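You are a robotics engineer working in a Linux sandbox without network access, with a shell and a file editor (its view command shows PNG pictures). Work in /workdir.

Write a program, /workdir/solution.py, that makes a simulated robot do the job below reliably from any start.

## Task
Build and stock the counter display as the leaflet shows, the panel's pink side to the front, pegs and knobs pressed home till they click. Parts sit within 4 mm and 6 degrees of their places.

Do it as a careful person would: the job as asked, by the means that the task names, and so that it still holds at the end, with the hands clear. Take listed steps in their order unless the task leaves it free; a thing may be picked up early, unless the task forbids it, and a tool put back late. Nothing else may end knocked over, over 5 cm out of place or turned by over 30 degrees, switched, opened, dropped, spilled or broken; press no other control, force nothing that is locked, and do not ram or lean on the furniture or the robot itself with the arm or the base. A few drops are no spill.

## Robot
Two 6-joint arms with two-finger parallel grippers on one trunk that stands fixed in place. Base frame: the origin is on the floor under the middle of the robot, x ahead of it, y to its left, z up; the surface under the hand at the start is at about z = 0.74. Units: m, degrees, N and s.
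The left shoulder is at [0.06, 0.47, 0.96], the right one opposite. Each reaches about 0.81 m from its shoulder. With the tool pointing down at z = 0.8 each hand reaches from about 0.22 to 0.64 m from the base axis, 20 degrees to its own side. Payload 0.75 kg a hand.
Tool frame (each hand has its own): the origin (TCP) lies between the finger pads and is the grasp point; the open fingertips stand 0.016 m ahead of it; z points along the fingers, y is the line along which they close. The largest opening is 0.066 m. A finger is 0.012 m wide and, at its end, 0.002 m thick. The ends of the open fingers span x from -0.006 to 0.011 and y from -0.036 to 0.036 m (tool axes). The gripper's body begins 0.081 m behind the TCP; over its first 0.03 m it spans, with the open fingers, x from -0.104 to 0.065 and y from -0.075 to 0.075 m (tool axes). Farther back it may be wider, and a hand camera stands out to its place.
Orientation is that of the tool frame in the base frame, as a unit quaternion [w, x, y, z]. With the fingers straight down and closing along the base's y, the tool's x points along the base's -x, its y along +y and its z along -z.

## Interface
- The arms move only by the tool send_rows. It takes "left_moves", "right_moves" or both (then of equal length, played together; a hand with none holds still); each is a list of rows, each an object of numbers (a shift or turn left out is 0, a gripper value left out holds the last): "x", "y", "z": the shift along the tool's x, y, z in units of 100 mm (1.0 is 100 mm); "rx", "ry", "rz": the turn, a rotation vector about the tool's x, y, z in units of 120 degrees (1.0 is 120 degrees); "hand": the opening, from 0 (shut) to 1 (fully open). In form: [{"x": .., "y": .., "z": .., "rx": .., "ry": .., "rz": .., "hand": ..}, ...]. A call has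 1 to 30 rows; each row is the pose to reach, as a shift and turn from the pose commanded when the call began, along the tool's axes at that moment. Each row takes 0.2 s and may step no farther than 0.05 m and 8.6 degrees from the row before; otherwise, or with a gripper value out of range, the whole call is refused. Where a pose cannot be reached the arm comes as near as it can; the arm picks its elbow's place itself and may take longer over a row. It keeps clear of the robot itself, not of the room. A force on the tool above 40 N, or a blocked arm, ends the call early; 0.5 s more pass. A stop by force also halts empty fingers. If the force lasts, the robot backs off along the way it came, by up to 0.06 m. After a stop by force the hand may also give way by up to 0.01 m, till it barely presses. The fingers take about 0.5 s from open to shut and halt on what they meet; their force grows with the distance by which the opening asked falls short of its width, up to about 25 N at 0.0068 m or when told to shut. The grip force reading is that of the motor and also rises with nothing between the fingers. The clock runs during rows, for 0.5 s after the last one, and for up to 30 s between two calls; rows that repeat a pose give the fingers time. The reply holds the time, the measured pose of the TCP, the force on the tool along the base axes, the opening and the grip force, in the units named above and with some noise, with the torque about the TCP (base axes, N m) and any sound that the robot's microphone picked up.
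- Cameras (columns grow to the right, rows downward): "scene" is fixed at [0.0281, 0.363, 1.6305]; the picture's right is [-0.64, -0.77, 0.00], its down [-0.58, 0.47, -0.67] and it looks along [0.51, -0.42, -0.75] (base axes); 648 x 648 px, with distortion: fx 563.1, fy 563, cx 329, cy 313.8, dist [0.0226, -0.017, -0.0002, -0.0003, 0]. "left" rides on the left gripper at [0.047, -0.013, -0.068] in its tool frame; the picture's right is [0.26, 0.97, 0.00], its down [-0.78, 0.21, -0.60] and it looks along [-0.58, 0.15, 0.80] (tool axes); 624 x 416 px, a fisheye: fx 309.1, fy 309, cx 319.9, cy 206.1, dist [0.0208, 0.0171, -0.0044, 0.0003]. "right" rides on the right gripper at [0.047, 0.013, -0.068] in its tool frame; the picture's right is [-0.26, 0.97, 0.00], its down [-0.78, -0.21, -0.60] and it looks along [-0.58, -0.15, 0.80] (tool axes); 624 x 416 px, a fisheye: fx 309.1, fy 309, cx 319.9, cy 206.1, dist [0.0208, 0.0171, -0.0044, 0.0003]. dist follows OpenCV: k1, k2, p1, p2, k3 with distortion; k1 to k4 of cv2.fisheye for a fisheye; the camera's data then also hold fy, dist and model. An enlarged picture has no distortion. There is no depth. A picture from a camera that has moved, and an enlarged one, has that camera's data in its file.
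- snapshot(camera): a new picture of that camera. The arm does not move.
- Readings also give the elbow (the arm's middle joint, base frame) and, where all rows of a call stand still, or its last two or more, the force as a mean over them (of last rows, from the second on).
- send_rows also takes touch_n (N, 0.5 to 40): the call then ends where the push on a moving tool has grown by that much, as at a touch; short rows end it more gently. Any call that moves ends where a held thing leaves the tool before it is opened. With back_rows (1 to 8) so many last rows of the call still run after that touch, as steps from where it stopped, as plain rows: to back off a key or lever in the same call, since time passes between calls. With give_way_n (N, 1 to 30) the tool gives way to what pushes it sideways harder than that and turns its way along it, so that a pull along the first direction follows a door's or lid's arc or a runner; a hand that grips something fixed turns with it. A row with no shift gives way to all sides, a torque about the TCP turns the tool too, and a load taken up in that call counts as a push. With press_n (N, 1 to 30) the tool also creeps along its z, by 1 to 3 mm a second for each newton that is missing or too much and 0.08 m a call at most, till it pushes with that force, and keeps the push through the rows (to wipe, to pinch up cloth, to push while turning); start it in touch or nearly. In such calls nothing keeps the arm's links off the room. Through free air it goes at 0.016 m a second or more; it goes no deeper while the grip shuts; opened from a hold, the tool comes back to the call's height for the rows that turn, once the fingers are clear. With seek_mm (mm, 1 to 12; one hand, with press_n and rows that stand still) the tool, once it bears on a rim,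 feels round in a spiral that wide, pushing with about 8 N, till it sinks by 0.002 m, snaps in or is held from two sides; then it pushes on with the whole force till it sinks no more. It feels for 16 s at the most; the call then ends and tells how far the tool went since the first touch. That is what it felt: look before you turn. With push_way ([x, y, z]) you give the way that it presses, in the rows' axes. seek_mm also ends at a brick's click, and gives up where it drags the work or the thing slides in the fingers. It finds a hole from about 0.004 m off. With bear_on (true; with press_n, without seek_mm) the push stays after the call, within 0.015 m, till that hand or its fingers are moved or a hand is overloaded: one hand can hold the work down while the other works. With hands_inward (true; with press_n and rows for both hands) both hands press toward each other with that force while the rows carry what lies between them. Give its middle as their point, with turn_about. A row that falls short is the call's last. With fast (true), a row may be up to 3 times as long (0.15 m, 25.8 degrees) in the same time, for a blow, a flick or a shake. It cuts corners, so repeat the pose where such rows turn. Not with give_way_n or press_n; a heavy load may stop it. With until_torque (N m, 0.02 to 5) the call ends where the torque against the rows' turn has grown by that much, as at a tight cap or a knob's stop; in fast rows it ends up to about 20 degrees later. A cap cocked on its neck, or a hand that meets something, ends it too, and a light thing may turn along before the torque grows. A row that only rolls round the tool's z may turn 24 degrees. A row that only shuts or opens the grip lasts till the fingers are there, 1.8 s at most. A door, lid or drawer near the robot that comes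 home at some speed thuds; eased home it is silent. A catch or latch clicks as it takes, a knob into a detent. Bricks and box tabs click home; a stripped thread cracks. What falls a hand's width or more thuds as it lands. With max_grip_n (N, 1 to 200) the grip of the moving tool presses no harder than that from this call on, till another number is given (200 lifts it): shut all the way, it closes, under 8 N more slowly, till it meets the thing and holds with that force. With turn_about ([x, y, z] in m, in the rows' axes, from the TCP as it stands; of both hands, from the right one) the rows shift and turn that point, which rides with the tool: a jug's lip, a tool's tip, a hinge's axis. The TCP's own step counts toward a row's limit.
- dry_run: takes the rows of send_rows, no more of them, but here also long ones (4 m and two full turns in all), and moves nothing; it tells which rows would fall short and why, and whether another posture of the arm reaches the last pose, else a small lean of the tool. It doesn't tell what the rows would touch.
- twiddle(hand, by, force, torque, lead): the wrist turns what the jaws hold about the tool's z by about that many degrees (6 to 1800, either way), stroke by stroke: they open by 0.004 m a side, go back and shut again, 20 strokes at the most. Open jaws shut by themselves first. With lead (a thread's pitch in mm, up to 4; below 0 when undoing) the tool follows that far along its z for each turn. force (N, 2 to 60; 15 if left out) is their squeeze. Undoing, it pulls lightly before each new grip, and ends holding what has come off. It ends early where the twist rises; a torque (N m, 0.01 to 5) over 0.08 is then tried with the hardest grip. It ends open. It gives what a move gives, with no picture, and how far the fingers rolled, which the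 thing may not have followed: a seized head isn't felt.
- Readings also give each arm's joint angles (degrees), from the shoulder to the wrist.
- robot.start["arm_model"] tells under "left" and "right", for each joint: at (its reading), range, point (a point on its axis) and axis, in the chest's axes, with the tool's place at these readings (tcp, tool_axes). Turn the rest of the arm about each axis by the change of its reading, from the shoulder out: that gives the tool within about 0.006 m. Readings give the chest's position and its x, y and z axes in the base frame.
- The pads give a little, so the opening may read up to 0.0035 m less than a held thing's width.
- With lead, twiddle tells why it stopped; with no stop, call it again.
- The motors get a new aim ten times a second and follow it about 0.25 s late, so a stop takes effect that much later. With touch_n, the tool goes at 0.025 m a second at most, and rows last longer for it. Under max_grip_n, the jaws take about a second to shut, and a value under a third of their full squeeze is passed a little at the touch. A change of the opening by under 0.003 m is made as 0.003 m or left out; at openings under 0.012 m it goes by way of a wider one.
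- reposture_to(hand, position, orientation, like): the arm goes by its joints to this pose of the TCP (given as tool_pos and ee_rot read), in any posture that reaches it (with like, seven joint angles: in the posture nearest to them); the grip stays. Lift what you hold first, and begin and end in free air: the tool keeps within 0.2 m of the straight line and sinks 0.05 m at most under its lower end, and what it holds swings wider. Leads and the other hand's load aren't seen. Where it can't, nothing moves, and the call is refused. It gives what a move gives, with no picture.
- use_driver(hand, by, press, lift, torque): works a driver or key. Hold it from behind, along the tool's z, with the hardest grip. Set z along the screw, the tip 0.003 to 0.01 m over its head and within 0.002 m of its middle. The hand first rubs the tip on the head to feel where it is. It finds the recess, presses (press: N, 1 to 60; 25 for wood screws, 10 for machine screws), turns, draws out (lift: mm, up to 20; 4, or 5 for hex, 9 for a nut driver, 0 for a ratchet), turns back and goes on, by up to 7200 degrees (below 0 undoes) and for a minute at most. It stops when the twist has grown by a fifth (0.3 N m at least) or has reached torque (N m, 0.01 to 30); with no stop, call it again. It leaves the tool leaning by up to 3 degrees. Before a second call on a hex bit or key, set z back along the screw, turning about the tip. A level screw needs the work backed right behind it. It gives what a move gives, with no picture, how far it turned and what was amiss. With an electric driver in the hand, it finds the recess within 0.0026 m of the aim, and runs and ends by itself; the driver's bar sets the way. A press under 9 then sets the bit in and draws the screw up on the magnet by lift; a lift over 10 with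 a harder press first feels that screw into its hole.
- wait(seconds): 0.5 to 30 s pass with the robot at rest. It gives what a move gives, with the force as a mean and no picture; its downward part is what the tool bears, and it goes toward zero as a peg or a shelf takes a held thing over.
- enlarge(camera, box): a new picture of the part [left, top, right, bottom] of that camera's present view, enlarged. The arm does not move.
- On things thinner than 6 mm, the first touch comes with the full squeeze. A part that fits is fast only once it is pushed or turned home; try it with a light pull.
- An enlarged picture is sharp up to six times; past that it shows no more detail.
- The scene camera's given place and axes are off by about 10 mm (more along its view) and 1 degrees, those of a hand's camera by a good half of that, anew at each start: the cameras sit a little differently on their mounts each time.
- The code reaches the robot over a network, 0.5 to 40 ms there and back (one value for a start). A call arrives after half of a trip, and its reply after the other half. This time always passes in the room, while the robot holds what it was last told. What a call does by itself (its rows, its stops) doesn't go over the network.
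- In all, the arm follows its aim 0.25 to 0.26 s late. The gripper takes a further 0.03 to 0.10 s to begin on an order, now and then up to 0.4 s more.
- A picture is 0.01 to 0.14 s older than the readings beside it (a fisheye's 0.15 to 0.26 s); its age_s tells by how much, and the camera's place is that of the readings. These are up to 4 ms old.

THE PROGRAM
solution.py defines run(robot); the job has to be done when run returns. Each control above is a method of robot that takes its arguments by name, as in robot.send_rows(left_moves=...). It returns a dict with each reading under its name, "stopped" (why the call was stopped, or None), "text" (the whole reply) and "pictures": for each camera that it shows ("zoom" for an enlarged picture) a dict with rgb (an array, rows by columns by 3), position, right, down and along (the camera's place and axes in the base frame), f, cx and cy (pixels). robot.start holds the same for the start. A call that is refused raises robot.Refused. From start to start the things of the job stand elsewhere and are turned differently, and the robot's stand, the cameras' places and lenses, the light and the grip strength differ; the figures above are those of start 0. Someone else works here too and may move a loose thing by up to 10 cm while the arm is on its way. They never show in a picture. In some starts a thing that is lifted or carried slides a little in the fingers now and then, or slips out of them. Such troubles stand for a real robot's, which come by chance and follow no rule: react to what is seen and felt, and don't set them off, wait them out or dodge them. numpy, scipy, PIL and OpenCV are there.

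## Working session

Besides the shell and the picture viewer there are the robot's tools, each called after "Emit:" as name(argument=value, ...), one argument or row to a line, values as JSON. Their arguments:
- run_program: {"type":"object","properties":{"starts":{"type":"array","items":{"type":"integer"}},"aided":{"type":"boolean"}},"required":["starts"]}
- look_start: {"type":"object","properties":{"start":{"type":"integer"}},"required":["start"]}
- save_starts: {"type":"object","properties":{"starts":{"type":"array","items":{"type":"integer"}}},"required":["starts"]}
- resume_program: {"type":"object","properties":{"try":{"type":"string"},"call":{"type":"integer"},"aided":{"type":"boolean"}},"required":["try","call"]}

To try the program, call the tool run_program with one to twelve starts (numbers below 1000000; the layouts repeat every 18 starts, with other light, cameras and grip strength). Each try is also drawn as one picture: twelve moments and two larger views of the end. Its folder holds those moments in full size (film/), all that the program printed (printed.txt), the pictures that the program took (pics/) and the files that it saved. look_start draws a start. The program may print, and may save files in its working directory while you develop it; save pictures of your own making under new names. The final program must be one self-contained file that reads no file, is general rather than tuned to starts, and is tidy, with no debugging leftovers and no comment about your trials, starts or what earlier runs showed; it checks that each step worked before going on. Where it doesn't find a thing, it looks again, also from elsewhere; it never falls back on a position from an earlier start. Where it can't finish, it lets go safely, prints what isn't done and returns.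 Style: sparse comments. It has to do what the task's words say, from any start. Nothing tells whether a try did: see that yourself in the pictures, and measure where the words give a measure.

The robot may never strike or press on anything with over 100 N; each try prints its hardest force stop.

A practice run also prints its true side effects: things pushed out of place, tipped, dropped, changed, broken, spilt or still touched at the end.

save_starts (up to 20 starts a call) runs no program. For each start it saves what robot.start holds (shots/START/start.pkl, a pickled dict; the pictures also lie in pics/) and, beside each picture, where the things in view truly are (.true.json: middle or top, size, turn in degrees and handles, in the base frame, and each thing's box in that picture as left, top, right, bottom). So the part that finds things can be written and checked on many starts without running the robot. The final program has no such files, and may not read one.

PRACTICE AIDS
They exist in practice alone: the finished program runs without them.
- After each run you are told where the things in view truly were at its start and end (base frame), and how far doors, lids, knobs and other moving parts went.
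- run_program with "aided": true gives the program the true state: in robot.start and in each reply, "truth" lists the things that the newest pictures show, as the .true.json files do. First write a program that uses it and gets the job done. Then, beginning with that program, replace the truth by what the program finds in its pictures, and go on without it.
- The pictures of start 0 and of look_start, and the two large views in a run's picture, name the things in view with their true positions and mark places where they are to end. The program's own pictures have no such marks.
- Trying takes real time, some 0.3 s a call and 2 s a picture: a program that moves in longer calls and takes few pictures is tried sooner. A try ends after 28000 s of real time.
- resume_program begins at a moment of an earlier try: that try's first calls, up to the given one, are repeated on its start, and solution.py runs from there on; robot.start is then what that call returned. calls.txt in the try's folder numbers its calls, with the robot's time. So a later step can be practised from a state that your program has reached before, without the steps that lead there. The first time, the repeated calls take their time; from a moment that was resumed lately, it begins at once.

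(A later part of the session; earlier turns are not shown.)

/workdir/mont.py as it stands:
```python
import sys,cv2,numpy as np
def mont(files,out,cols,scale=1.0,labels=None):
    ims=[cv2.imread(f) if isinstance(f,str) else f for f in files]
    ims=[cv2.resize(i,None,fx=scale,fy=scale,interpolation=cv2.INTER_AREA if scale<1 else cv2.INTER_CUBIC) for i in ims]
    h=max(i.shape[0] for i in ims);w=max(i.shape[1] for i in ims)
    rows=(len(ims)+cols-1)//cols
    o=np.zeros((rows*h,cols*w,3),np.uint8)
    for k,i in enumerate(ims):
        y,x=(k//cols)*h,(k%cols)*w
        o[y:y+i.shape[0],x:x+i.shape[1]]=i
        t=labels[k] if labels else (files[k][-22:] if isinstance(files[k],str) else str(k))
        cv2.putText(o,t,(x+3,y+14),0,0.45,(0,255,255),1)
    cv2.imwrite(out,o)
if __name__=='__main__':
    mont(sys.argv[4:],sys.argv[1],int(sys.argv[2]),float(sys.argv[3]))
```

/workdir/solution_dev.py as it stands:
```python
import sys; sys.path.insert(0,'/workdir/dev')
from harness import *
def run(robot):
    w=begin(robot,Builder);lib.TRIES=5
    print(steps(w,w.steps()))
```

Emit:
run_program(
  starts=[73,74,75,76,77,78,79,80,81,82,83,84],
)

```text
start 73: the program ran to its end; ended at 998 s after 545 calls; force stops 0; side effects: none; picture: runs/072_start73/film.png
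truly, at the start (base frame, m): display base middle [0.576, -0.11, 0.757], turned -88.0 degrees; grooved post middle [0.555, 0.28, 0.854], turned -180.0 degrees; grooved post middle [0.555, 0.21, 0.854], turned -180.0 degrees; pink peg panel middle [0.746, 0.2, 0.81], turned -90.0 degrees; header sign middle [0.695, 0.2, 0.769], turned -90.0 degrees; red hair tie card middle [0.625, -0.442, 0.784], turned -90.0 degrees; yellow hair tie card middle [0.565, -0.358, 0.784], turned -90.0 degrees; blue hair tie card middle [0.625, -0.358, 0.784], turned -90.0 degrees; purple hair tie card middle [0.565, -0.442, 0.784], turned -90.0 degrees; black elastics tub middle [0.281, -0.275, 0.761], turned -179.0 degrees; orange elastics tub middle [0.363, -0.17, 0.761], turned -69.0 degrees; green elastics tub middle [0.403, -0.005, 0.761], turned -31.0 degrees; pink post knob middle [0.475, 0.348, 0.754], turned -40.0 degrees; pink post knob middle [0.522, 0.101, 0.752], turned 23.0 degrees; display peg middle [0.466, -0.331, 0.761], turned -90.0 degrees; display peg middle [0.466, -0.377, 0.761], turned -90.0 degrees
truly, at the end (base frame, m): display base middle [0.34, 0.008, 0.757], turned -89.0 degrees; grooved post middle [0.385, 0.152, 0.858], turned -88.0 degrees; grooved post middle [0.392, -0.133, 0.858], turned 91.0 degrees; pink peg panel middle [0.388, 0.011, 0.84], turned -88.0 degrees; header sign middle [0.695, 0.2, 0.769], turned -90.0 degrees; red hair tie card middle [0.625, -0.442, 0.784], turned -90.0 degrees; purple hair tie card middle [0.565, -0.442, 0.784], turned -90.0 degrees; black elastics tub middle [0.281, -0.275, 0.761], turned -179.0 degrees; orange elastics tub middle [0.279, -0.365, 0.761], turned 51.0 degrees; green elastics tub middle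 [0.383, 0.254, 0.761], turned -96.0 degrees; pink post knob middle [0.475, 0.348, 0.754], turned -40.0 degrees; pink post knob middle [0.301, 0.277, 0.752], turned 65.0 degrees; display peg middle [0.363, 0.041, 0.888], turned -88.0 degrees; display peg middle [0.365, -0.021, 0.888], turned -88.0 degrees; display peg middle [0.366, -0.083, 0.888], turned -88.0 degrees
no way to hold the red card
no way to hold the red card
no way to hold the red card
no way to hold the red card
no way to hold the red card
no way to hold the red card
no way to hold the red card
no way to hold the red card
Stopped (given up after 8 tries). Not done: red card, yellow card, blue card, purple card, header, left knob, right knob, black tub, orange tub, green tub, last look, drawing back

start 74: the program ran to its end; ended at 347 s after 126 calls; force stops 0; side effects: none; picture: runs/072_start74/film.png
truly, at the start (base frame, m): display base middle [0.587, -0.096, 0.757], turned 92.0 degrees; grooved post middle [0.555, 0.28, 0.854], turned -180.0 degrees; grooved post middle [0.555, 0.21, 0.854], turned -180.0 degrees; pink peg panel middle [0.746, 0.2, 0.81], turned -90.0 degrees; header sign middle [0.695, 0.2, 0.769], turned -90.0 degrees; red hair tie card middle [0.625, -0.442, 0.784], turned -90.0 degrees; yellow hair tie card middle [0.565, -0.358, 0.784], turned -90.0 degrees; blue hair tie card middle [0.625, -0.358, 0.784], turned -90.0 degrees; purple hair tie card middle [0.565, -0.442, 0.784], turned -90.0 degrees; black elastics tub middle [0.367, -0.21, 0.761], turned 113.0 degrees; orange elastics tub middle [0.333, -0.005, 0.761], turned -173.0 degrees; green elastics tub middle [0.455, 0.006, 0.761], turned -105.0 degrees; pink post knob middle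 [0.461, 0.35, 0.752], turned -140.0 degrees; pink post knob middle [0.457, 0.2, 0.76], turned -107.0 degrees; display peg middle [0.466, -0.331, 0.761], turned -90.0 degrees; display peg middle [0.466, -0.377, 0.761], turned -90.0 degrees
truly, at the end (base frame, m): display base middle [0.587, -0.096, 0.757], turned 92.0 degrees; grooved post middle [0.555, 0.28, 0.854], turned -180.0 degrees; grooved post middle [0.555, 0.21, 0.854], turned -180.0 degrees; pink peg panel middle [0.746, 0.2, 0.81], turned -90.0 degrees; header sign middle [0.695, 0.2, 0.769], turned -90.0 degrees; red hair tie card middle [0.625, -0.442, 0.784], turned -90.0 degrees; yellow hair tie card middle [0.565, -0.358, 0.784], turned -90.0 degrees; blue hair tie card middle [0.625, -0.358, 0.784], turned -90.0 degrees; purple hair tie card middle [0.565, -0.442, 0.784], turned -90.0 degrees; black elastics tub middle [0.396, -0.26, 0.761], turned 110.0 degrees; orange elastics tub middle [0.301, 0.254, 0.761], turned -132.0 degrees; green elastics tub middle [0.383, 0.334, 0.761], turned 117.0 degrees; pink post knob middle [0.461, 0.35, 0.752], turned -140.0 degrees; pink post knob middle [0.381, 0.255, 0.752], turned -34.0 degrees; display peg middle [0.466, -0.331, 0.761], turned -90.0 degrees; display peg middle [0.466, -0.377, 0.761], turned -90.0 degrees
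the black tub is not where it was
no way to move the black tub
no way to move the black tub
no way to move the black tub
no way to move the black tub
no way to move the black tub
no way to move the black tub
no way to move the black tub
Stopped (given up after 8 tries). Not done: placing the base, making ready, right post, left post, panel, peg 1, peg 2, peg 3, peg 4, red card, yellow card, blue card, purple card, header, left knob, right knob, black tub, orange tub, green tub, last look, drawing back

start 75: the program ran to its end; ended at 1829 s after 1100 calls; force stops 0; side effects: none; picture: runs/072_start75/film.png
truly, at the start (base frame, m): display base middle [0.566, -0.106, 0.757], turned -87.0 degrees; grooved post middle [0.555, 0.28, 0.854], turned -180.0 degrees; grooved post middle [0.555, 0.21, 0.854], turned -180.0 degrees; pink peg panel middle [0.746, 0.2, 0.81], turned -90.0 degrees; header sign middle [0.695, 0.2, 0.769], turned -90.0 degrees; red hair tie card middle [0.625, -0.442, 0.784], turned -90.0 degrees; yellow hair tie card middle [0.565, -0.358, 0.784], turned -90.0 degrees; blue hair tie card middle [0.625, -0.358, 0.784], turned -90.0 degrees; purple hair tie card middle [0.565, -0.442, 0.784], turned -90.0 degrees; black elastics tub middle [0.41, -0.153, 0.761], turned 78.0 degrees; orange elastics tub middle [0.589, 0.129, 0.761], turned -105.0 degrees; green elastics tub middle [0.328, -0.154, 0.761], turned -139.0 degrees; pink post knob middle [0.46, 0.248, 0.76], turned -90.0 degrees; pink post knob middle [0.361, 0.002, 0.752], turned 44.0 degrees; display peg middle [0.466, -0.331, 0.761], turned -90.0 degrees; display peg middle [0.466, -0.377, 0.761], turned -90.0 degrees
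truly, at the end (base frame, m): display base middle [0.35, 0.011, 0.757], turned -88.0 degrees; grooved post middle [0.392, 0.155, 0.859], turned -88.0 degrees; grooved post middle [0.403, -0.129, 0.858], turned 92.0 degrees; pink peg panel middle [0.398, 0.015, 0.84], turned -88.0 degrees; header sign middle [0.398, 0.013, 0.931], turned -88.0 degrees; red hair tie card middle [0.366, 0.107, 0.856], turned -87.0 degrees; yellow hair tie card middle [0.369, 0.045, 0.858], turned -86.0 degrees; blue hair tie card middle [0.371, -0.018, 0.858], turned -86.0 degrees; purple hair tie card middle [0.375, -0.079, 0.858], turned -86.0 degrees; black elastics tub middle [0.306, 0.084, 0.783], turned -89.0 degrees; orange elastics tub middle [0.31, 0.011, 0.783], turned -73.0 degrees; green elastics tub middle [0.312, -0.064, 0.783], turned -90.0 degrees; pink post knob middle [0.392, 0.158, 0.973], turned -77.0 degrees; pink post knob middle [0.403, -0.132, 0.973], turned -121.0 degrees; display peg middle [0.368, 0.107, 0.887], turned -84.0 degrees; display peg middle [0.371, 0.045, 0.888], turned -87.0 degrees
the peg does not click
the peg does not click
All steps of the leaflet are done.

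start 76: the program ran to its end; ended at 1968 s after 1130 calls; force stops 9, the hardest at 42 N; side effects: none; picture: runs/072_start76/film.png
truly, at the start (base frame, m): display base middle [0.416, -0.096, 0.757], turned 19.0 degrees; grooved post middle [0.555, 0.28, 0.854], turned -180.0 degrees; grooved post middle [0.555, 0.21, 0.854], turned -180.0 degrees; pink peg panel middle [0.746, 0.2, 0.81], turned -90.0 degrees; header sign middle [0.695, 0.2, 0.769], turned -90.0 degrees; red hair tie card middle [0.625, -0.442, 0.784], turned -90.0 degrees; yellow hair tie card middle [0.565, -0.358, 0.784], turned -90.0 degrees; blue hair tie card middle [0.625, -0.358, 0.784], turned -90.0 degrees; purple hair tie card middle [0.565, -0.442, 0.784], turned -90.0 degrees; black elastics tub middle [0.659, -0.135, 0.761], turned -161.0 degrees; orange elastics tub middle [0.388, 0.1, 0.761], turned 110.0 degrees; green elastics tub middle [0.541, 0.079, 0.761], turned -23.0 degrees; pink post knob middle [0.479, 0.28, 0.756], turned -3.0 degrees; pink post knob middle [0.45, 0.069, 0.752], turned -13.0 degrees; display peg middle [0.466, -0.331, 0.761], turned -90.0 degrees; display peg middle [0.466, -0.377, 0.761], turned -90.0 degrees
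truly, at the end (base frame, m): display base middle [0.346, 0.013, 0.757], turned -88.0 degrees; grooved post middle [0.389, 0.157, 0.858], turned -88.0 degrees; grooved post middle [0.398, -0.127, 0.858], turned 92.0 degrees; pink peg panel middle [0.393, 0.016, 0.84], turned -88.0 degrees; header sign middle [0.393, 0.015, 0.931], turned -88.0 degrees; red hair tie card middle [0.364, 0.108, 0.857], turned -86.0 degrees; yellow hair tie card middle [0.365, 0.046, 0.858], turned -87.0 degrees; blue hair tie card middle [0.368, -0.016, 0.857], turned -87.0 degrees; purple hair tie card middle [0.368, -0.077, 0.857], turned -86.0 degrees; black elastics tub middle [0.304, 0.086, 0.783], turned 33.0 degrees; orange elastics tub middle [0.306, 0.011, 0.783], turned -114.0 degrees; green elastics tub middle [0.308, -0.063, 0.783], turned -98.0 degrees; pink post knob middle [0.389, 0.16, 0.973], turned -67.0 degrees; pink post knob middle [0.398, -0.13, 0.973], turned -122.0 degrees; display peg middle [0.365, 0.108, 0.887], turned -86.0 degrees; display peg middle [0.367, 0.046, 0.888], turned -88.0 degrees
the post does not go home
the post does not go in
the header is not where it was
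All steps of the leaflet are done.

start 77: the program ran to its end; ended at 1216 s after 692 calls; force stops 3, the hardest at 40 N; side effects: none; picture: runs/072_start77/film.png
truly, at the start (base frame, m): display base middle [0.585, -0.051, 0.757], turned -91.0 degrees; grooved post middle [0.555, 0.28, 0.854], turned -180.0 degrees; grooved post middle [0.555, 0.21, 0.854], turned -180.0 degrees; pink peg panel middle [0.746, 0.2, 0.81], turned -90.0 degrees; header sign middle [0.695, 0.2, 0.769], turned -90.0 degrees; red hair tie card middle [0.625, -0.442, 0.784], turned -90.0 degrees; yellow hair tie card middle [0.565, -0.358, 0.784], turned -90.0 degrees; blue hair tie card middle [0.625, -0.358, 0.784], turned -90.0 degrees; purple hair tie card middle [0.565, -0.442, 0.784], turned -90.0 degrees; black elastics tub middle [0.337, 0.014, 0.761], turned 135.0 degrees; orange elastics tub middle [0.682, -0.354, 0.761], turned 120.0 degrees; green elastics tub middle [0.339, 0.194, 0.761], turned 75.0 degrees; pink post knob middle [0.444, 0.238, 0.76], turned 45.0 degrees; pink post knob middle [0.416, 0.014, 0.752], turned 173.0 degrees; display peg middle [0.466, -0.331, 0.761], turned -90.0 degrees; display peg middle [0.466, -0.377, 0.761], turned -90.0 degrees
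truly, at the end (base frame, m): display base middle [0.334, 0.013, 0.757], turned -89.0 degrees; grooved post middle [0.38, 0.157, 0.858], turned -89.0 degrees; grooved post middle [0.385, -0.128, 0.858], turned 91.0 degrees; pink peg panel middle [0.382, 0.014, 0.84], turned -89.0 degrees; header sign middle [0.695, 0.2, 0.769], turned -90.0 degrees; red hair tie card middle [0.627, -0.441, 0.784], turned -90.0 degrees; yellow hair tie card middle [0.565, -0.358, 0.784], turned -90.0 degrees; blue hair tie card middle [0.625, -0.358, 0.784], turned -90.0 degrees; purple hair tie card middle [0.565, -0.442, 0.784], turned -90.0 degrees; black elastics tub middle [0.281, 0.257, 0.761], turned 123.0 degrees; orange elastics tub middle [0.682, -0.354, 0.761], turned 120.0 degrees; green elastics tub middle [0.381, 0.276, 0.761], turned -104.0 degrees; pink post knob middle [0.444, 0.238, 0.76], turned 45.0 degrees; pink post knob middle [0.256, -0.302, 0.752], turned -50.0 degrees; display peg middle [0.358, -0.017, 0.888], turned -89.0 degrees; display peg middle [0.359, -0.079, 0.888], turned -89.0 degrees
the peg does not click
no way to set the red card down
no way to set the red card down
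no way to set the red card down
no way to set the red card down
no way to set the red card down
no way to set the red card down
no way to set the red card down
no way to set the red card down
Stopped (given up after 8 tries). Not done: red card, yellow card, blue card, purple card, header, left knob, right knob, black tub, orange tub, green tub, last look, drawing back

start 78: the program ran to its end; ended at 1835 s after 1086 calls; force stops 0; side effects: none; picture: runs/072_start78/film.png
truly, at the start (base frame, m): display base middle [0.577, -0.071, 0.757], turned 90.0 degrees; grooved post middle [0.555, 0.28, 0.854], turned -180.0 degrees; grooved post middle [0.555, 0.21, 0.854], turned -180.0 degrees; pink peg panel middle [0.746, 0.2, 0.81], turned -90.0 degrees; header sign middle [0.695, 0.2, 0.769], turned -90.0 degrees; red hair tie card middle [0.625, -0.442, 0.784], turned -90.0 degrees; yellow hair tie card middle [0.565, -0.358, 0.784], turned -90.0 degrees; blue hair tie card middle [0.625, -0.358, 0.784], turned -90.0 degrees; purple hair tie card middle [0.565, -0.442, 0.784], turned -90.0 degrees; black elastics tub middle [0.393, 0.206, 0.761], turned 9.0 degrees; orange elastics tub middle [0.376, -0.051, 0.761], turned 50.0 degrees; green elastics tub middle [0.393, 0.123, 0.761], turned -21.0 degrees; pink post knob middle [0.46, 0.248, 0.76], turned -90.0 degrees; pink post knob middle [0.427, 0.019, 0.752], turned 119.0 degrees; display peg middle [0.466, -0.331, 0.761], turned -90.0 degrees; display peg middle [0.466, -0.377, 0.761], turned -90.0 degrees
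truly, at the end (base frame, m): display base middle [0.338, 0.006, 0.757], turned -87.0 degrees; grooved post middle [0.377, 0.151, 0.859], turned -87.0 degrees; grooved post middle [0.395, -0.133, 0.858], turned 94.0 degrees; pink peg panel middle [0.386, 0.01, 0.84], turned -86.0 degrees; header sign middle [0.386, 0.01, 0.931], turned -87.0 degrees; red hair tie card middle [0.354, 0.102, 0.857], turned -85.0 degrees; yellow hair tie card middle [0.355, 0.041, 0.857], turned -86.0 degrees; blue hair tie card middle [0.36, -0.023, 0.858], turned -85.0 degrees; purple hair tie card middle [0.366, -0.084, 0.857], turned -85.0 degrees; black elastics tub middle [0.294, 0.079, 0.783], turned -120.0 degrees; orange elastics tub middle [0.298, 0.003, 0.783], turned -116.0 degrees; green elastics tub middle [0.302, -0.073, 0.783], turned -128.0 degrees; pink post knob middle [0.377, 0.154, 0.973], turned -77.0 degrees; pink post knob middle [0.395, -0.136, 0.973], turned -78.0 degrees; display peg middle [0.355, 0.102, 0.888], turned -86.0 degrees; display peg middle [0.359, 0.04, 0.887], turned -85.0 degrees
the knob is not where it was
All steps of the leaflet are done.

start 79: the program ran to its end; ended at 1446 s after 866 calls; force stops 11, the hardest at 40 N; side effects: none; picture: runs/072_start79/film.png
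truly, at the start (base frame, m): display base middle [0.593, -0.124, 0.757], turned -93.0 degrees; grooved post middle [0.555, 0.28, 0.854], turned -180.0 degrees; grooved post middle [0.555, 0.21, 0.854], turned -180.0 degrees; pink peg panel middle [0.746, 0.2, 0.81], turned -90.0 degrees; header sign middle [0.695, 0.2, 0.769], turned -90.0 degrees; red hair tie card middle [0.625, -0.442, 0.784], turned -90.0 degrees; yellow hair tie card middle [0.565, -0.358, 0.784], turned -90.0 degrees; blue hair tie card middle [0.625, -0.358, 0.784], turned -90.0 degrees; purple hair tie card middle [0.565, -0.442, 0.784], turned -90.0 degrees; black elastics tub middle [0.414, -0.186, 0.761], turned -135.0 degrees; orange elastics tub middle [0.426, -0.077, 0.761], turned 47.0 degrees; green elastics tub middle [0.57, 0.105, 0.761], turned 68.0 degrees; pink post knob middle [0.457, 0.252, 0.76], turned -91.0 degrees; pink post knob middle [0.457, 0.198, 0.76], turned -93.0 degrees; display peg middle [0.466, -0.331, 0.761], turned -90.0 degrees; display peg middle [0.466, -0.377, 0.761], turned -90.0 degrees
truly, at the end (base frame, m): display base middle [0.339, 0.009, 0.757], turned -87.0 degrees; grooved post middle [0.379, 0.154, 0.859], turned -87.0 degrees; grooved post middle [0.394, -0.131, 0.859], turned 93.0 degrees; pink peg panel middle [0.386, 0.013, 0.84], turned -87.0 degrees; header sign middle [0.376, 0.004, 0.949], turned -86.0 degrees; red hair tie card middle [0.355, 0.104, 0.856], turned -86.0 degrees; yellow hair tie card middle [0.357, 0.043, 0.857], turned -85.0 degrees; blue hair tie card middle [0.361, -0.019, 0.857], turned -87.0 degrees; purple hair tie card middle [0.364, -0.081, 0.857], turned -86.0 degrees; black elastics tub middle [0.358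, -0.343, 0.761], turned 177.0 degrees; orange elastics tub middle [0.281, -0.302, 0.761], turned 178.0 degrees; green elastics tub middle [0.379, 0.257, 0.761], turned -52.0 degrees; pink post knob middle [0.457, 0.252, 0.76], turned -91.0 degrees; pink post knob middle [0.457, 0.198, 0.76], turned -93.0 degrees; display peg middle [0.356, 0.104, 0.886], turned -83.0 degrees; display peg middle [0.359, 0.043, 0.887], turned -86.0 degrees
the orange tub is not where it was
the header does not go in
the header does not go in
no way to set the header down
no way to set the header down
no way to set the header down
no way to set the header down
no way to set the header down
no way to set the header down
Stopped (given up after 8 tries). Not done: header, left knob, right knob, black tub, orange tub, green tub, last look, drawing back

start 80: the program ran to its end; ended at 1619 s after 937 calls; force stops 21, the hardest at 40 N; side effects: none; picture: runs/072_start80/film.png
truly, at the start (base frame, m): display base middle [0.581, -0.136, 0.757], turned -88.0 degrees; grooved post middle [0.555, 0.28, 0.854], turned -180.0 degrees; grooved post middle [0.555, 0.21, 0.854], turned -180.0 degrees; pink peg panel middle [0.746, 0.2, 0.81], turned -90.0 degrees; header sign middle [0.695, 0.2, 0.769], turned -90.0 degrees; red hair tie card middle [0.625, -0.442, 0.784], turned -90.0 degrees; yellow hair tie card middle [0.565, -0.358, 0.784], turned -90.0 degrees; blue hair tie card middle [0.625, -0.358, 0.784], turned -90.0 degrees; purple hair tie card middle [0.565, -0.442, 0.784], turned -90.0 degrees; black elastics tub middle [0.612, 0.084, 0.761], turned -1.0 degrees; orange elastics tub middle [0.452, -0.024, 0.761], turned -113.0 degrees;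 green elastics tub middle [0.398, 0.326, 0.761], turned -108.0 degrees; pink post knob middle [0.45, 0.242, 0.76], turned -169.0 degrees; pink post knob middle [0.455, 0.185, 0.76], turned -163.0 degrees; display peg middle [0.466, -0.331, 0.761], turned -90.0 degrees; display peg middle [0.466, -0.377, 0.761], turned -90.0 degrees
truly, at the end (base frame, m): display base middle [0.339, 0.013, 0.757], turned -88.0 degrees; grooved post middle [0.382, 0.157, 0.859], turned -87.0 degrees; grooved post middle [0.393, -0.127, 0.858], turned 92.0 degrees; pink peg panel middle [0.387, 0.017, 0.84], turned -88.0 degrees; header sign middle [0.387, 0.013, 0.931], turned -88.0 degrees; red hair tie card middle [0.356, 0.108, 0.857], turned -85.0 degrees; yellow hair tie card middle [0.358, 0.046, 0.857], turned -86.0 degrees; blue hair tie card middle [0.361, -0.015, 0.858], turned -86.0 degrees; purple hair tie card middle [0.364, -0.078, 0.857], turned -86.0 degrees; black elastics tub middle [0.297, 0.087, 0.783], turned -169.0 degrees; orange elastics tub middle [0.299, 0.012, 0.783], turned 124.0 degrees; green elastics tub middle [0.302, -0.063, 0.783], turned -159.0 degrees; pink post knob middle [0.381, 0.16, 0.973], turned 52.0 degrees; pink post knob middle [0.393, -0.13, 0.973], turned -132.0 degrees; display peg middle [0.358, 0.108, 0.887], turned -87.0 degrees; display peg middle [0.361, 0.047, 0.887], turned -87.0 degrees
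All steps of the leaflet are done.

start 81: the program ran to its end; ended at 1824 s after 994 calls; force stops 5, the hardest at 40 N; side effects: none; picture: runs/072_start81/film.png
truly, at the start (base frame, m): display base middle [0.64, -0.129, 0.757], turned 98.0 degrees; grooved post middle [0.555, 0.28, 0.854], turned -180.0 degrees; grooved post middle [0.555, 0.21, 0.854], turned -180.0 degrees; pink peg panel middle [0.746, 0.2, 0.81], turned -90.0 degrees; header sign middle [0.695, 0.2, 0.769], turned -90.0 degrees; red hair tie card middle [0.625, -0.442, 0.784], turned -90.0 degrees; yellow hair tie card middle [0.565, -0.358, 0.784], turned -90.0 degrees; blue hair tie card middle [0.625, -0.358, 0.784], turned -90.0 degrees; purple hair tie card middle [0.565, -0.442, 0.784], turned -90.0 degrees; black elastics tub middle [0.516, 0.097, 0.761], turned -58.0 degrees; orange elastics tub middle [0.503, -0.26, 0.761], turned -177.0 degrees; green elastics tub middle [0.375, -0.324, 0.761], turned 89.0 degrees; pink post knob middle [0.402, 0.293, 0.752], turned 83.0 degrees; pink post knob middle [0.458, 0.104, 0.752], turned -138.0 degrees; display peg middle [0.466, -0.331, 0.761], turned -90.0 degrees; display peg middle [0.466, -0.377, 0.761], turned -90.0 degrees
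truly, at the end (base frame, m): display base middle [0.338, 0.011, 0.757], turned -86.0 degrees; grooved post middle [0.375, 0.156, 0.859], turned -86.0 degrees; grooved post middle [0.397, -0.127, 0.858], turned 94.0 degrees; pink peg panel middle [0.386, 0.016, 0.84], turned -86.0 degrees; header sign middle [0.386, 0.014, 0.931], turned -85.0 degrees; red hair tie card middle [0.351, 0.107, 0.855], turned -84.0 degrees; yellow hair tie card middle [0.357, 0.045, 0.857], turned -85.0 degrees; blue hair tie card middle [0.361, -0.017, 0.857], turned -85.0 degrees; purple hair tie card middle [0.367, -0.079, 0.858], turned -84.0 degrees; black elastics tub middle [0.292, 0.082, 0.783], turned 77.0 degrees; orange elastics tub middle [0.298, 0.007, 0.783], turned -123.0 degrees; green elastics tub middle [0.304, -0.066, 0.783], turned 143.0 degrees; pink post knob middle [0.375, 0.159, 0.973], turned 56.0 degrees; pink post knob middle [0.397, -0.13, 0.973], turned 110.0 degrees; display peg middle [0.353, 0.107, 0.886], turned -82.0 degrees; display peg middle [0.358, 0.045, 0.887], turned -85.0 degrees
All steps of the leaflet are done.

start 82: the program ran to its end; ended at 1686 s after 958 calls; force stops 6, the hardest at 40 N; side effects: none; picture: runs/072_start82/film.png
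truly, at the start (base frame, m): display base middle [0.531, -0.115, 0.757], turned 85.0 degrees; grooved post middle [0.555, 0.28, 0.854], turned -180.0 degrees; grooved post middle [0.555, 0.21, 0.854], turned -180.0 degrees; pink peg panel middle [0.746, 0.2, 0.81], turned -90.0 degrees; header sign middle [0.695, 0.2, 0.769], turned -90.0 degrees; red hair tie card middle [0.625, -0.442, 0.784], turned -90.0 degrees; yellow hair tie card middle [0.565, -0.358, 0.784], turned -90.0 degrees; blue hair tie card middle [0.625, -0.358, 0.784], turned -90.0 degrees; purple hair tie card middle [0.565, -0.442, 0.784], turned -90.0 degrees; black elastics tub middle [0.361, -0.264, 0.761], turned -139.0 degrees; orange elastics tub middle [0.381, -0.408, 0.761], turned 151.0 degrees; green elastics tub middle [0.398, 0.005, 0.761], turned 162.0 degrees; pink post knob middle [0.46, 0.248, 0.76], turned -90.0 degrees; pink post knob middle [0.327, 0.016, 0.752], turned -31.0 degrees; display peg middle [0.466, -0.331, 0.761], turned -90.0 degrees; display peg middle [0.466, -0.377, 0.761], turned -90.0 degrees
truly, at the end (base frame, m): display base middle [0.347, 0.01, 0.757], turned -87.0 degrees; grooved post middle [0.389, 0.154, 0.859], turned -88.0 degrees; grooved post middle [0.401, -0.13, 0.858], turned 92.0 degrees; pink peg panel middle [0.395, 0.013, 0.84], turned -87.0 degrees; header sign middle [0.395, 0.011, 0.931], turned -87.0 degrees; red hair tie card middle [0.362, 0.106, 0.857], turned -85.0 degrees; yellow hair tie card middle [0.366, 0.042, 0.857], turned -86.0 degrees; blue hair tie card middle [0.371, -0.019, 0.857], turned -86.0 degrees; purple hair tie card middle [0.373, -0.081, 0.858], turned -86.0 degrees; black elastics tub middle [0.304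, 0.083, 0.783], turned 87.0 degrees; orange elastics tub middle [0.307, 0.007, 0.783], turned -157.0 degrees; green elastics tub middle [0.312, -0.067, 0.783], turned -80.0 degrees; pink post knob middle [0.389, 0.157, 0.973], turned -77.0 degrees; pink post knob middle [0.401, -0.133, 0.973], turned 19.0 degrees; display peg middle [0.366, 0.105, 0.888], turned -87.0 degrees; display peg middle [0.368, 0.043, 0.887], turned -86.0 degrees
the green tub is not where it was
All steps of the leaflet are done.

start 83: the program ran to its end; ended at 1616 s after 958 calls; force stops 4, the hardest at 40 N; side effects: none; picture: runs/072_start83/film.png
truly, at the start (base frame, m): display base middle [0.354, -0.033, 0.757], turned -179.0 degrees; grooved post middle [0.555, 0.28, 0.854], turned -180.0 degrees; grooved post middle [0.555, 0.21, 0.854], turned -180.0 degrees; pink peg panel middle [0.746, 0.2, 0.81], turned -90.0 degrees; header sign middle [0.695, 0.2, 0.769], turned -90.0 degrees; red hair tie card middle [0.625, -0.442, 0.784], turned -90.0 degrees; yellow hair tie card middle [0.565, -0.358, 0.784], turned -90.0 degrees; blue hair tie card middle [0.625, -0.358, 0.784], turned -90.0 degrees; purple hair tie card middle [0.565, -0.442, 0.784], turned -90.0 degrees; black elastics tub middle [0.362, 0.132, 0.761], turned 100.0 degrees; orange elastics tub middle [0.392, -0.16, 0.761], turned 13.0 degrees; green elastics tub middle [0.615, 0.18, 0.761], turned 121.0 degrees; pink post knob middle [0.504, 0.343, 0.754], turned 42.0 degrees; pink post knob middle [0.464, 0.235, 0.76], turned 71.0 degrees; display peg middle [0.466, -0.331, 0.761], turned -90.0 degrees; display peg middle [0.466, -0.377, 0.761], turned -90.0 degrees
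truly, at the end (base frame, m): display base middle [0.345, 0.007, 0.757], turned -93.0 degrees; grooved post middle [0.401, 0.146, 0.859], turned -93.0 degrees; grooved post middle [0.385, -0.138, 0.858], turned 87.0 degrees; pink peg panel middle [0.393, 0.006, 0.84], turned -93.0 degrees; header sign middle [0.393, 0.004, 0.931], turned -93.0 degrees; red hair tie card middle [0.371, 0.101, 0.857], turned -93.0 degrees; yellow hair tie card middle [0.368, 0.038, 0.856], turned -92.0 degrees; blue hair tie card middle [0.364, -0.024, 0.857], turned -92.0 degrees; purple hair tie card middle [0.36, -0.085, 0.856], turned -92.0 degrees; black elastics tub middle [0.31, 0.084, 0.783], turned -74.0 degrees; orange elastics tub middle [0.306, 0.01, 0.783], turned 75.0 degrees; green elastics tub middle [0.302, -0.067, 0.783], turned 101.0 degrees; pink post knob middle [0.401, 0.149, 0.973], turned -79.0 degrees; pink post knob middle [0.385, -0.141, 0.973], turned 129.0 degrees; display peg middle [0.373, 0.101, 0.887], turned -93.0 degrees; display peg middle [0.369, 0.038, 0.886], turned -86.0 degrees
All steps of the leaflet are done.

start 84: the program ran to its end; ended at 1913 s after 844 calls; force stops 0; side effects: none; picture: runs/072_start84/film.png
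truly, at the start (base frame, m): display base middle [0.605, -0.123, 0.757], turned -84.0 degrees; grooved post middle [0.555, 0.28, 0.854], turned -180.0 degrees; grooved post middle [0.555, 0.21, 0.854], turned -180.0 degrees; pink peg panel middle [0.746, 0.2, 0.81], turned -90.0 degrees; header sign middle [0.695, 0.2, 0.769], turned -90.0 degrees; red hair tie card middle [0.625, -0.442, 0.784], turned -90.0 degrees; yellow hair tie card middle [0.565, -0.358, 0.784], turned -90.0 degrees; blue hair tie card middle [0.625, -0.358, 0.784], turned -90.0 degrees; purple hair tie card middle [0.565, -0.442, 0.784], turned -90.0 degrees; black elastics tub middle [0.421, -0.162, 0.761], turned 88.0 degrees; orange elastics tub middle [0.455, -0.254, 0.761], turned -89.0 degrees; green elastics tub middle [0.296, -0.088, 0.761], turned -178.0 degrees; pink post knob middle [0.348, 0.211, 0.752], turned 81.0 degrees; pink post knob middle [0.459, 0.196, 0.76], turned -94.0 degrees; display peg middle [0.466, -0.331, 0.761], turned -90.0 degrees; display peg middle [0.466, -0.377, 0.761], turned -90.0 degrees
truly, at the end (base frame, m): display base middle [0.341, 0.01, 0.757], turned -87.0 degrees; grooved post middle [0.383, 0.154, 0.858], turned -88.0 degrees; grooved post middle [0.395, -0.129, 0.858], turned 93.0 degrees; pink peg panel middle [0.78, 0.199, 0.76], turned -91.0 degrees; header sign middle [0.696, 0.2, 0.769], turned -90.0 degrees; red hair tie card middle [0.625, -0.442, 0.784], turned -90.0 degrees; yellow hair tie card middle [0.565, -0.358, 0.784], turned -90.0 degrees; blue hair tie card middle [0.625, -0.358, 0.784], turned -90.0 degrees; purple hair tie card middle [0.565, -0.442, 0.784], turned -90.0 degrees; black elastics tub middle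 [0.285, -0.382, 0.761], turned -56.0 degrees; orange elastics tub middle [0.363, -0.343, 0.761], turned -6.0 degrees; green elastics tub middle [0.262, -0.282, 0.761], turned 13.0 degrees; pink post knob middle [0.325, 0.256, 0.752], turned -39.0 degrees; pink post knob middle [0.385, 0.295, 0.752], turned -53.0 degrees; display peg middle [0.466, -0.331, 0.761], turned -90.0 degrees; display peg middle [0.466, -0.377, 0.761], turned -90.0 degrees
the panel is not where it was
the right arm was stopped on its way
not found: panel
not found: panel
not found: panel
not found: panel
not found: panel
not found: panel
Stopped (given up after 8 tries). Not done: panel, peg 1, peg 2, peg 3, peg 4, red card, yellow card, blue card, purple card, header, left knob, right knob, black tub, orange tub, green tub, last look, drawing back
```

```bash
cd /workdir && cp solution_dev.py solution.py && cp -r src src_072 && ls runs/072_start79 && python3 mont.py v/a.png 2 0.9 $(ls runs/072_start79/film/* | tail -2) $(ls runs/072_start84/film/* | tail -2)
```

```text
calls.txt
film
film.png
pics
printed.txt
solution.py
```

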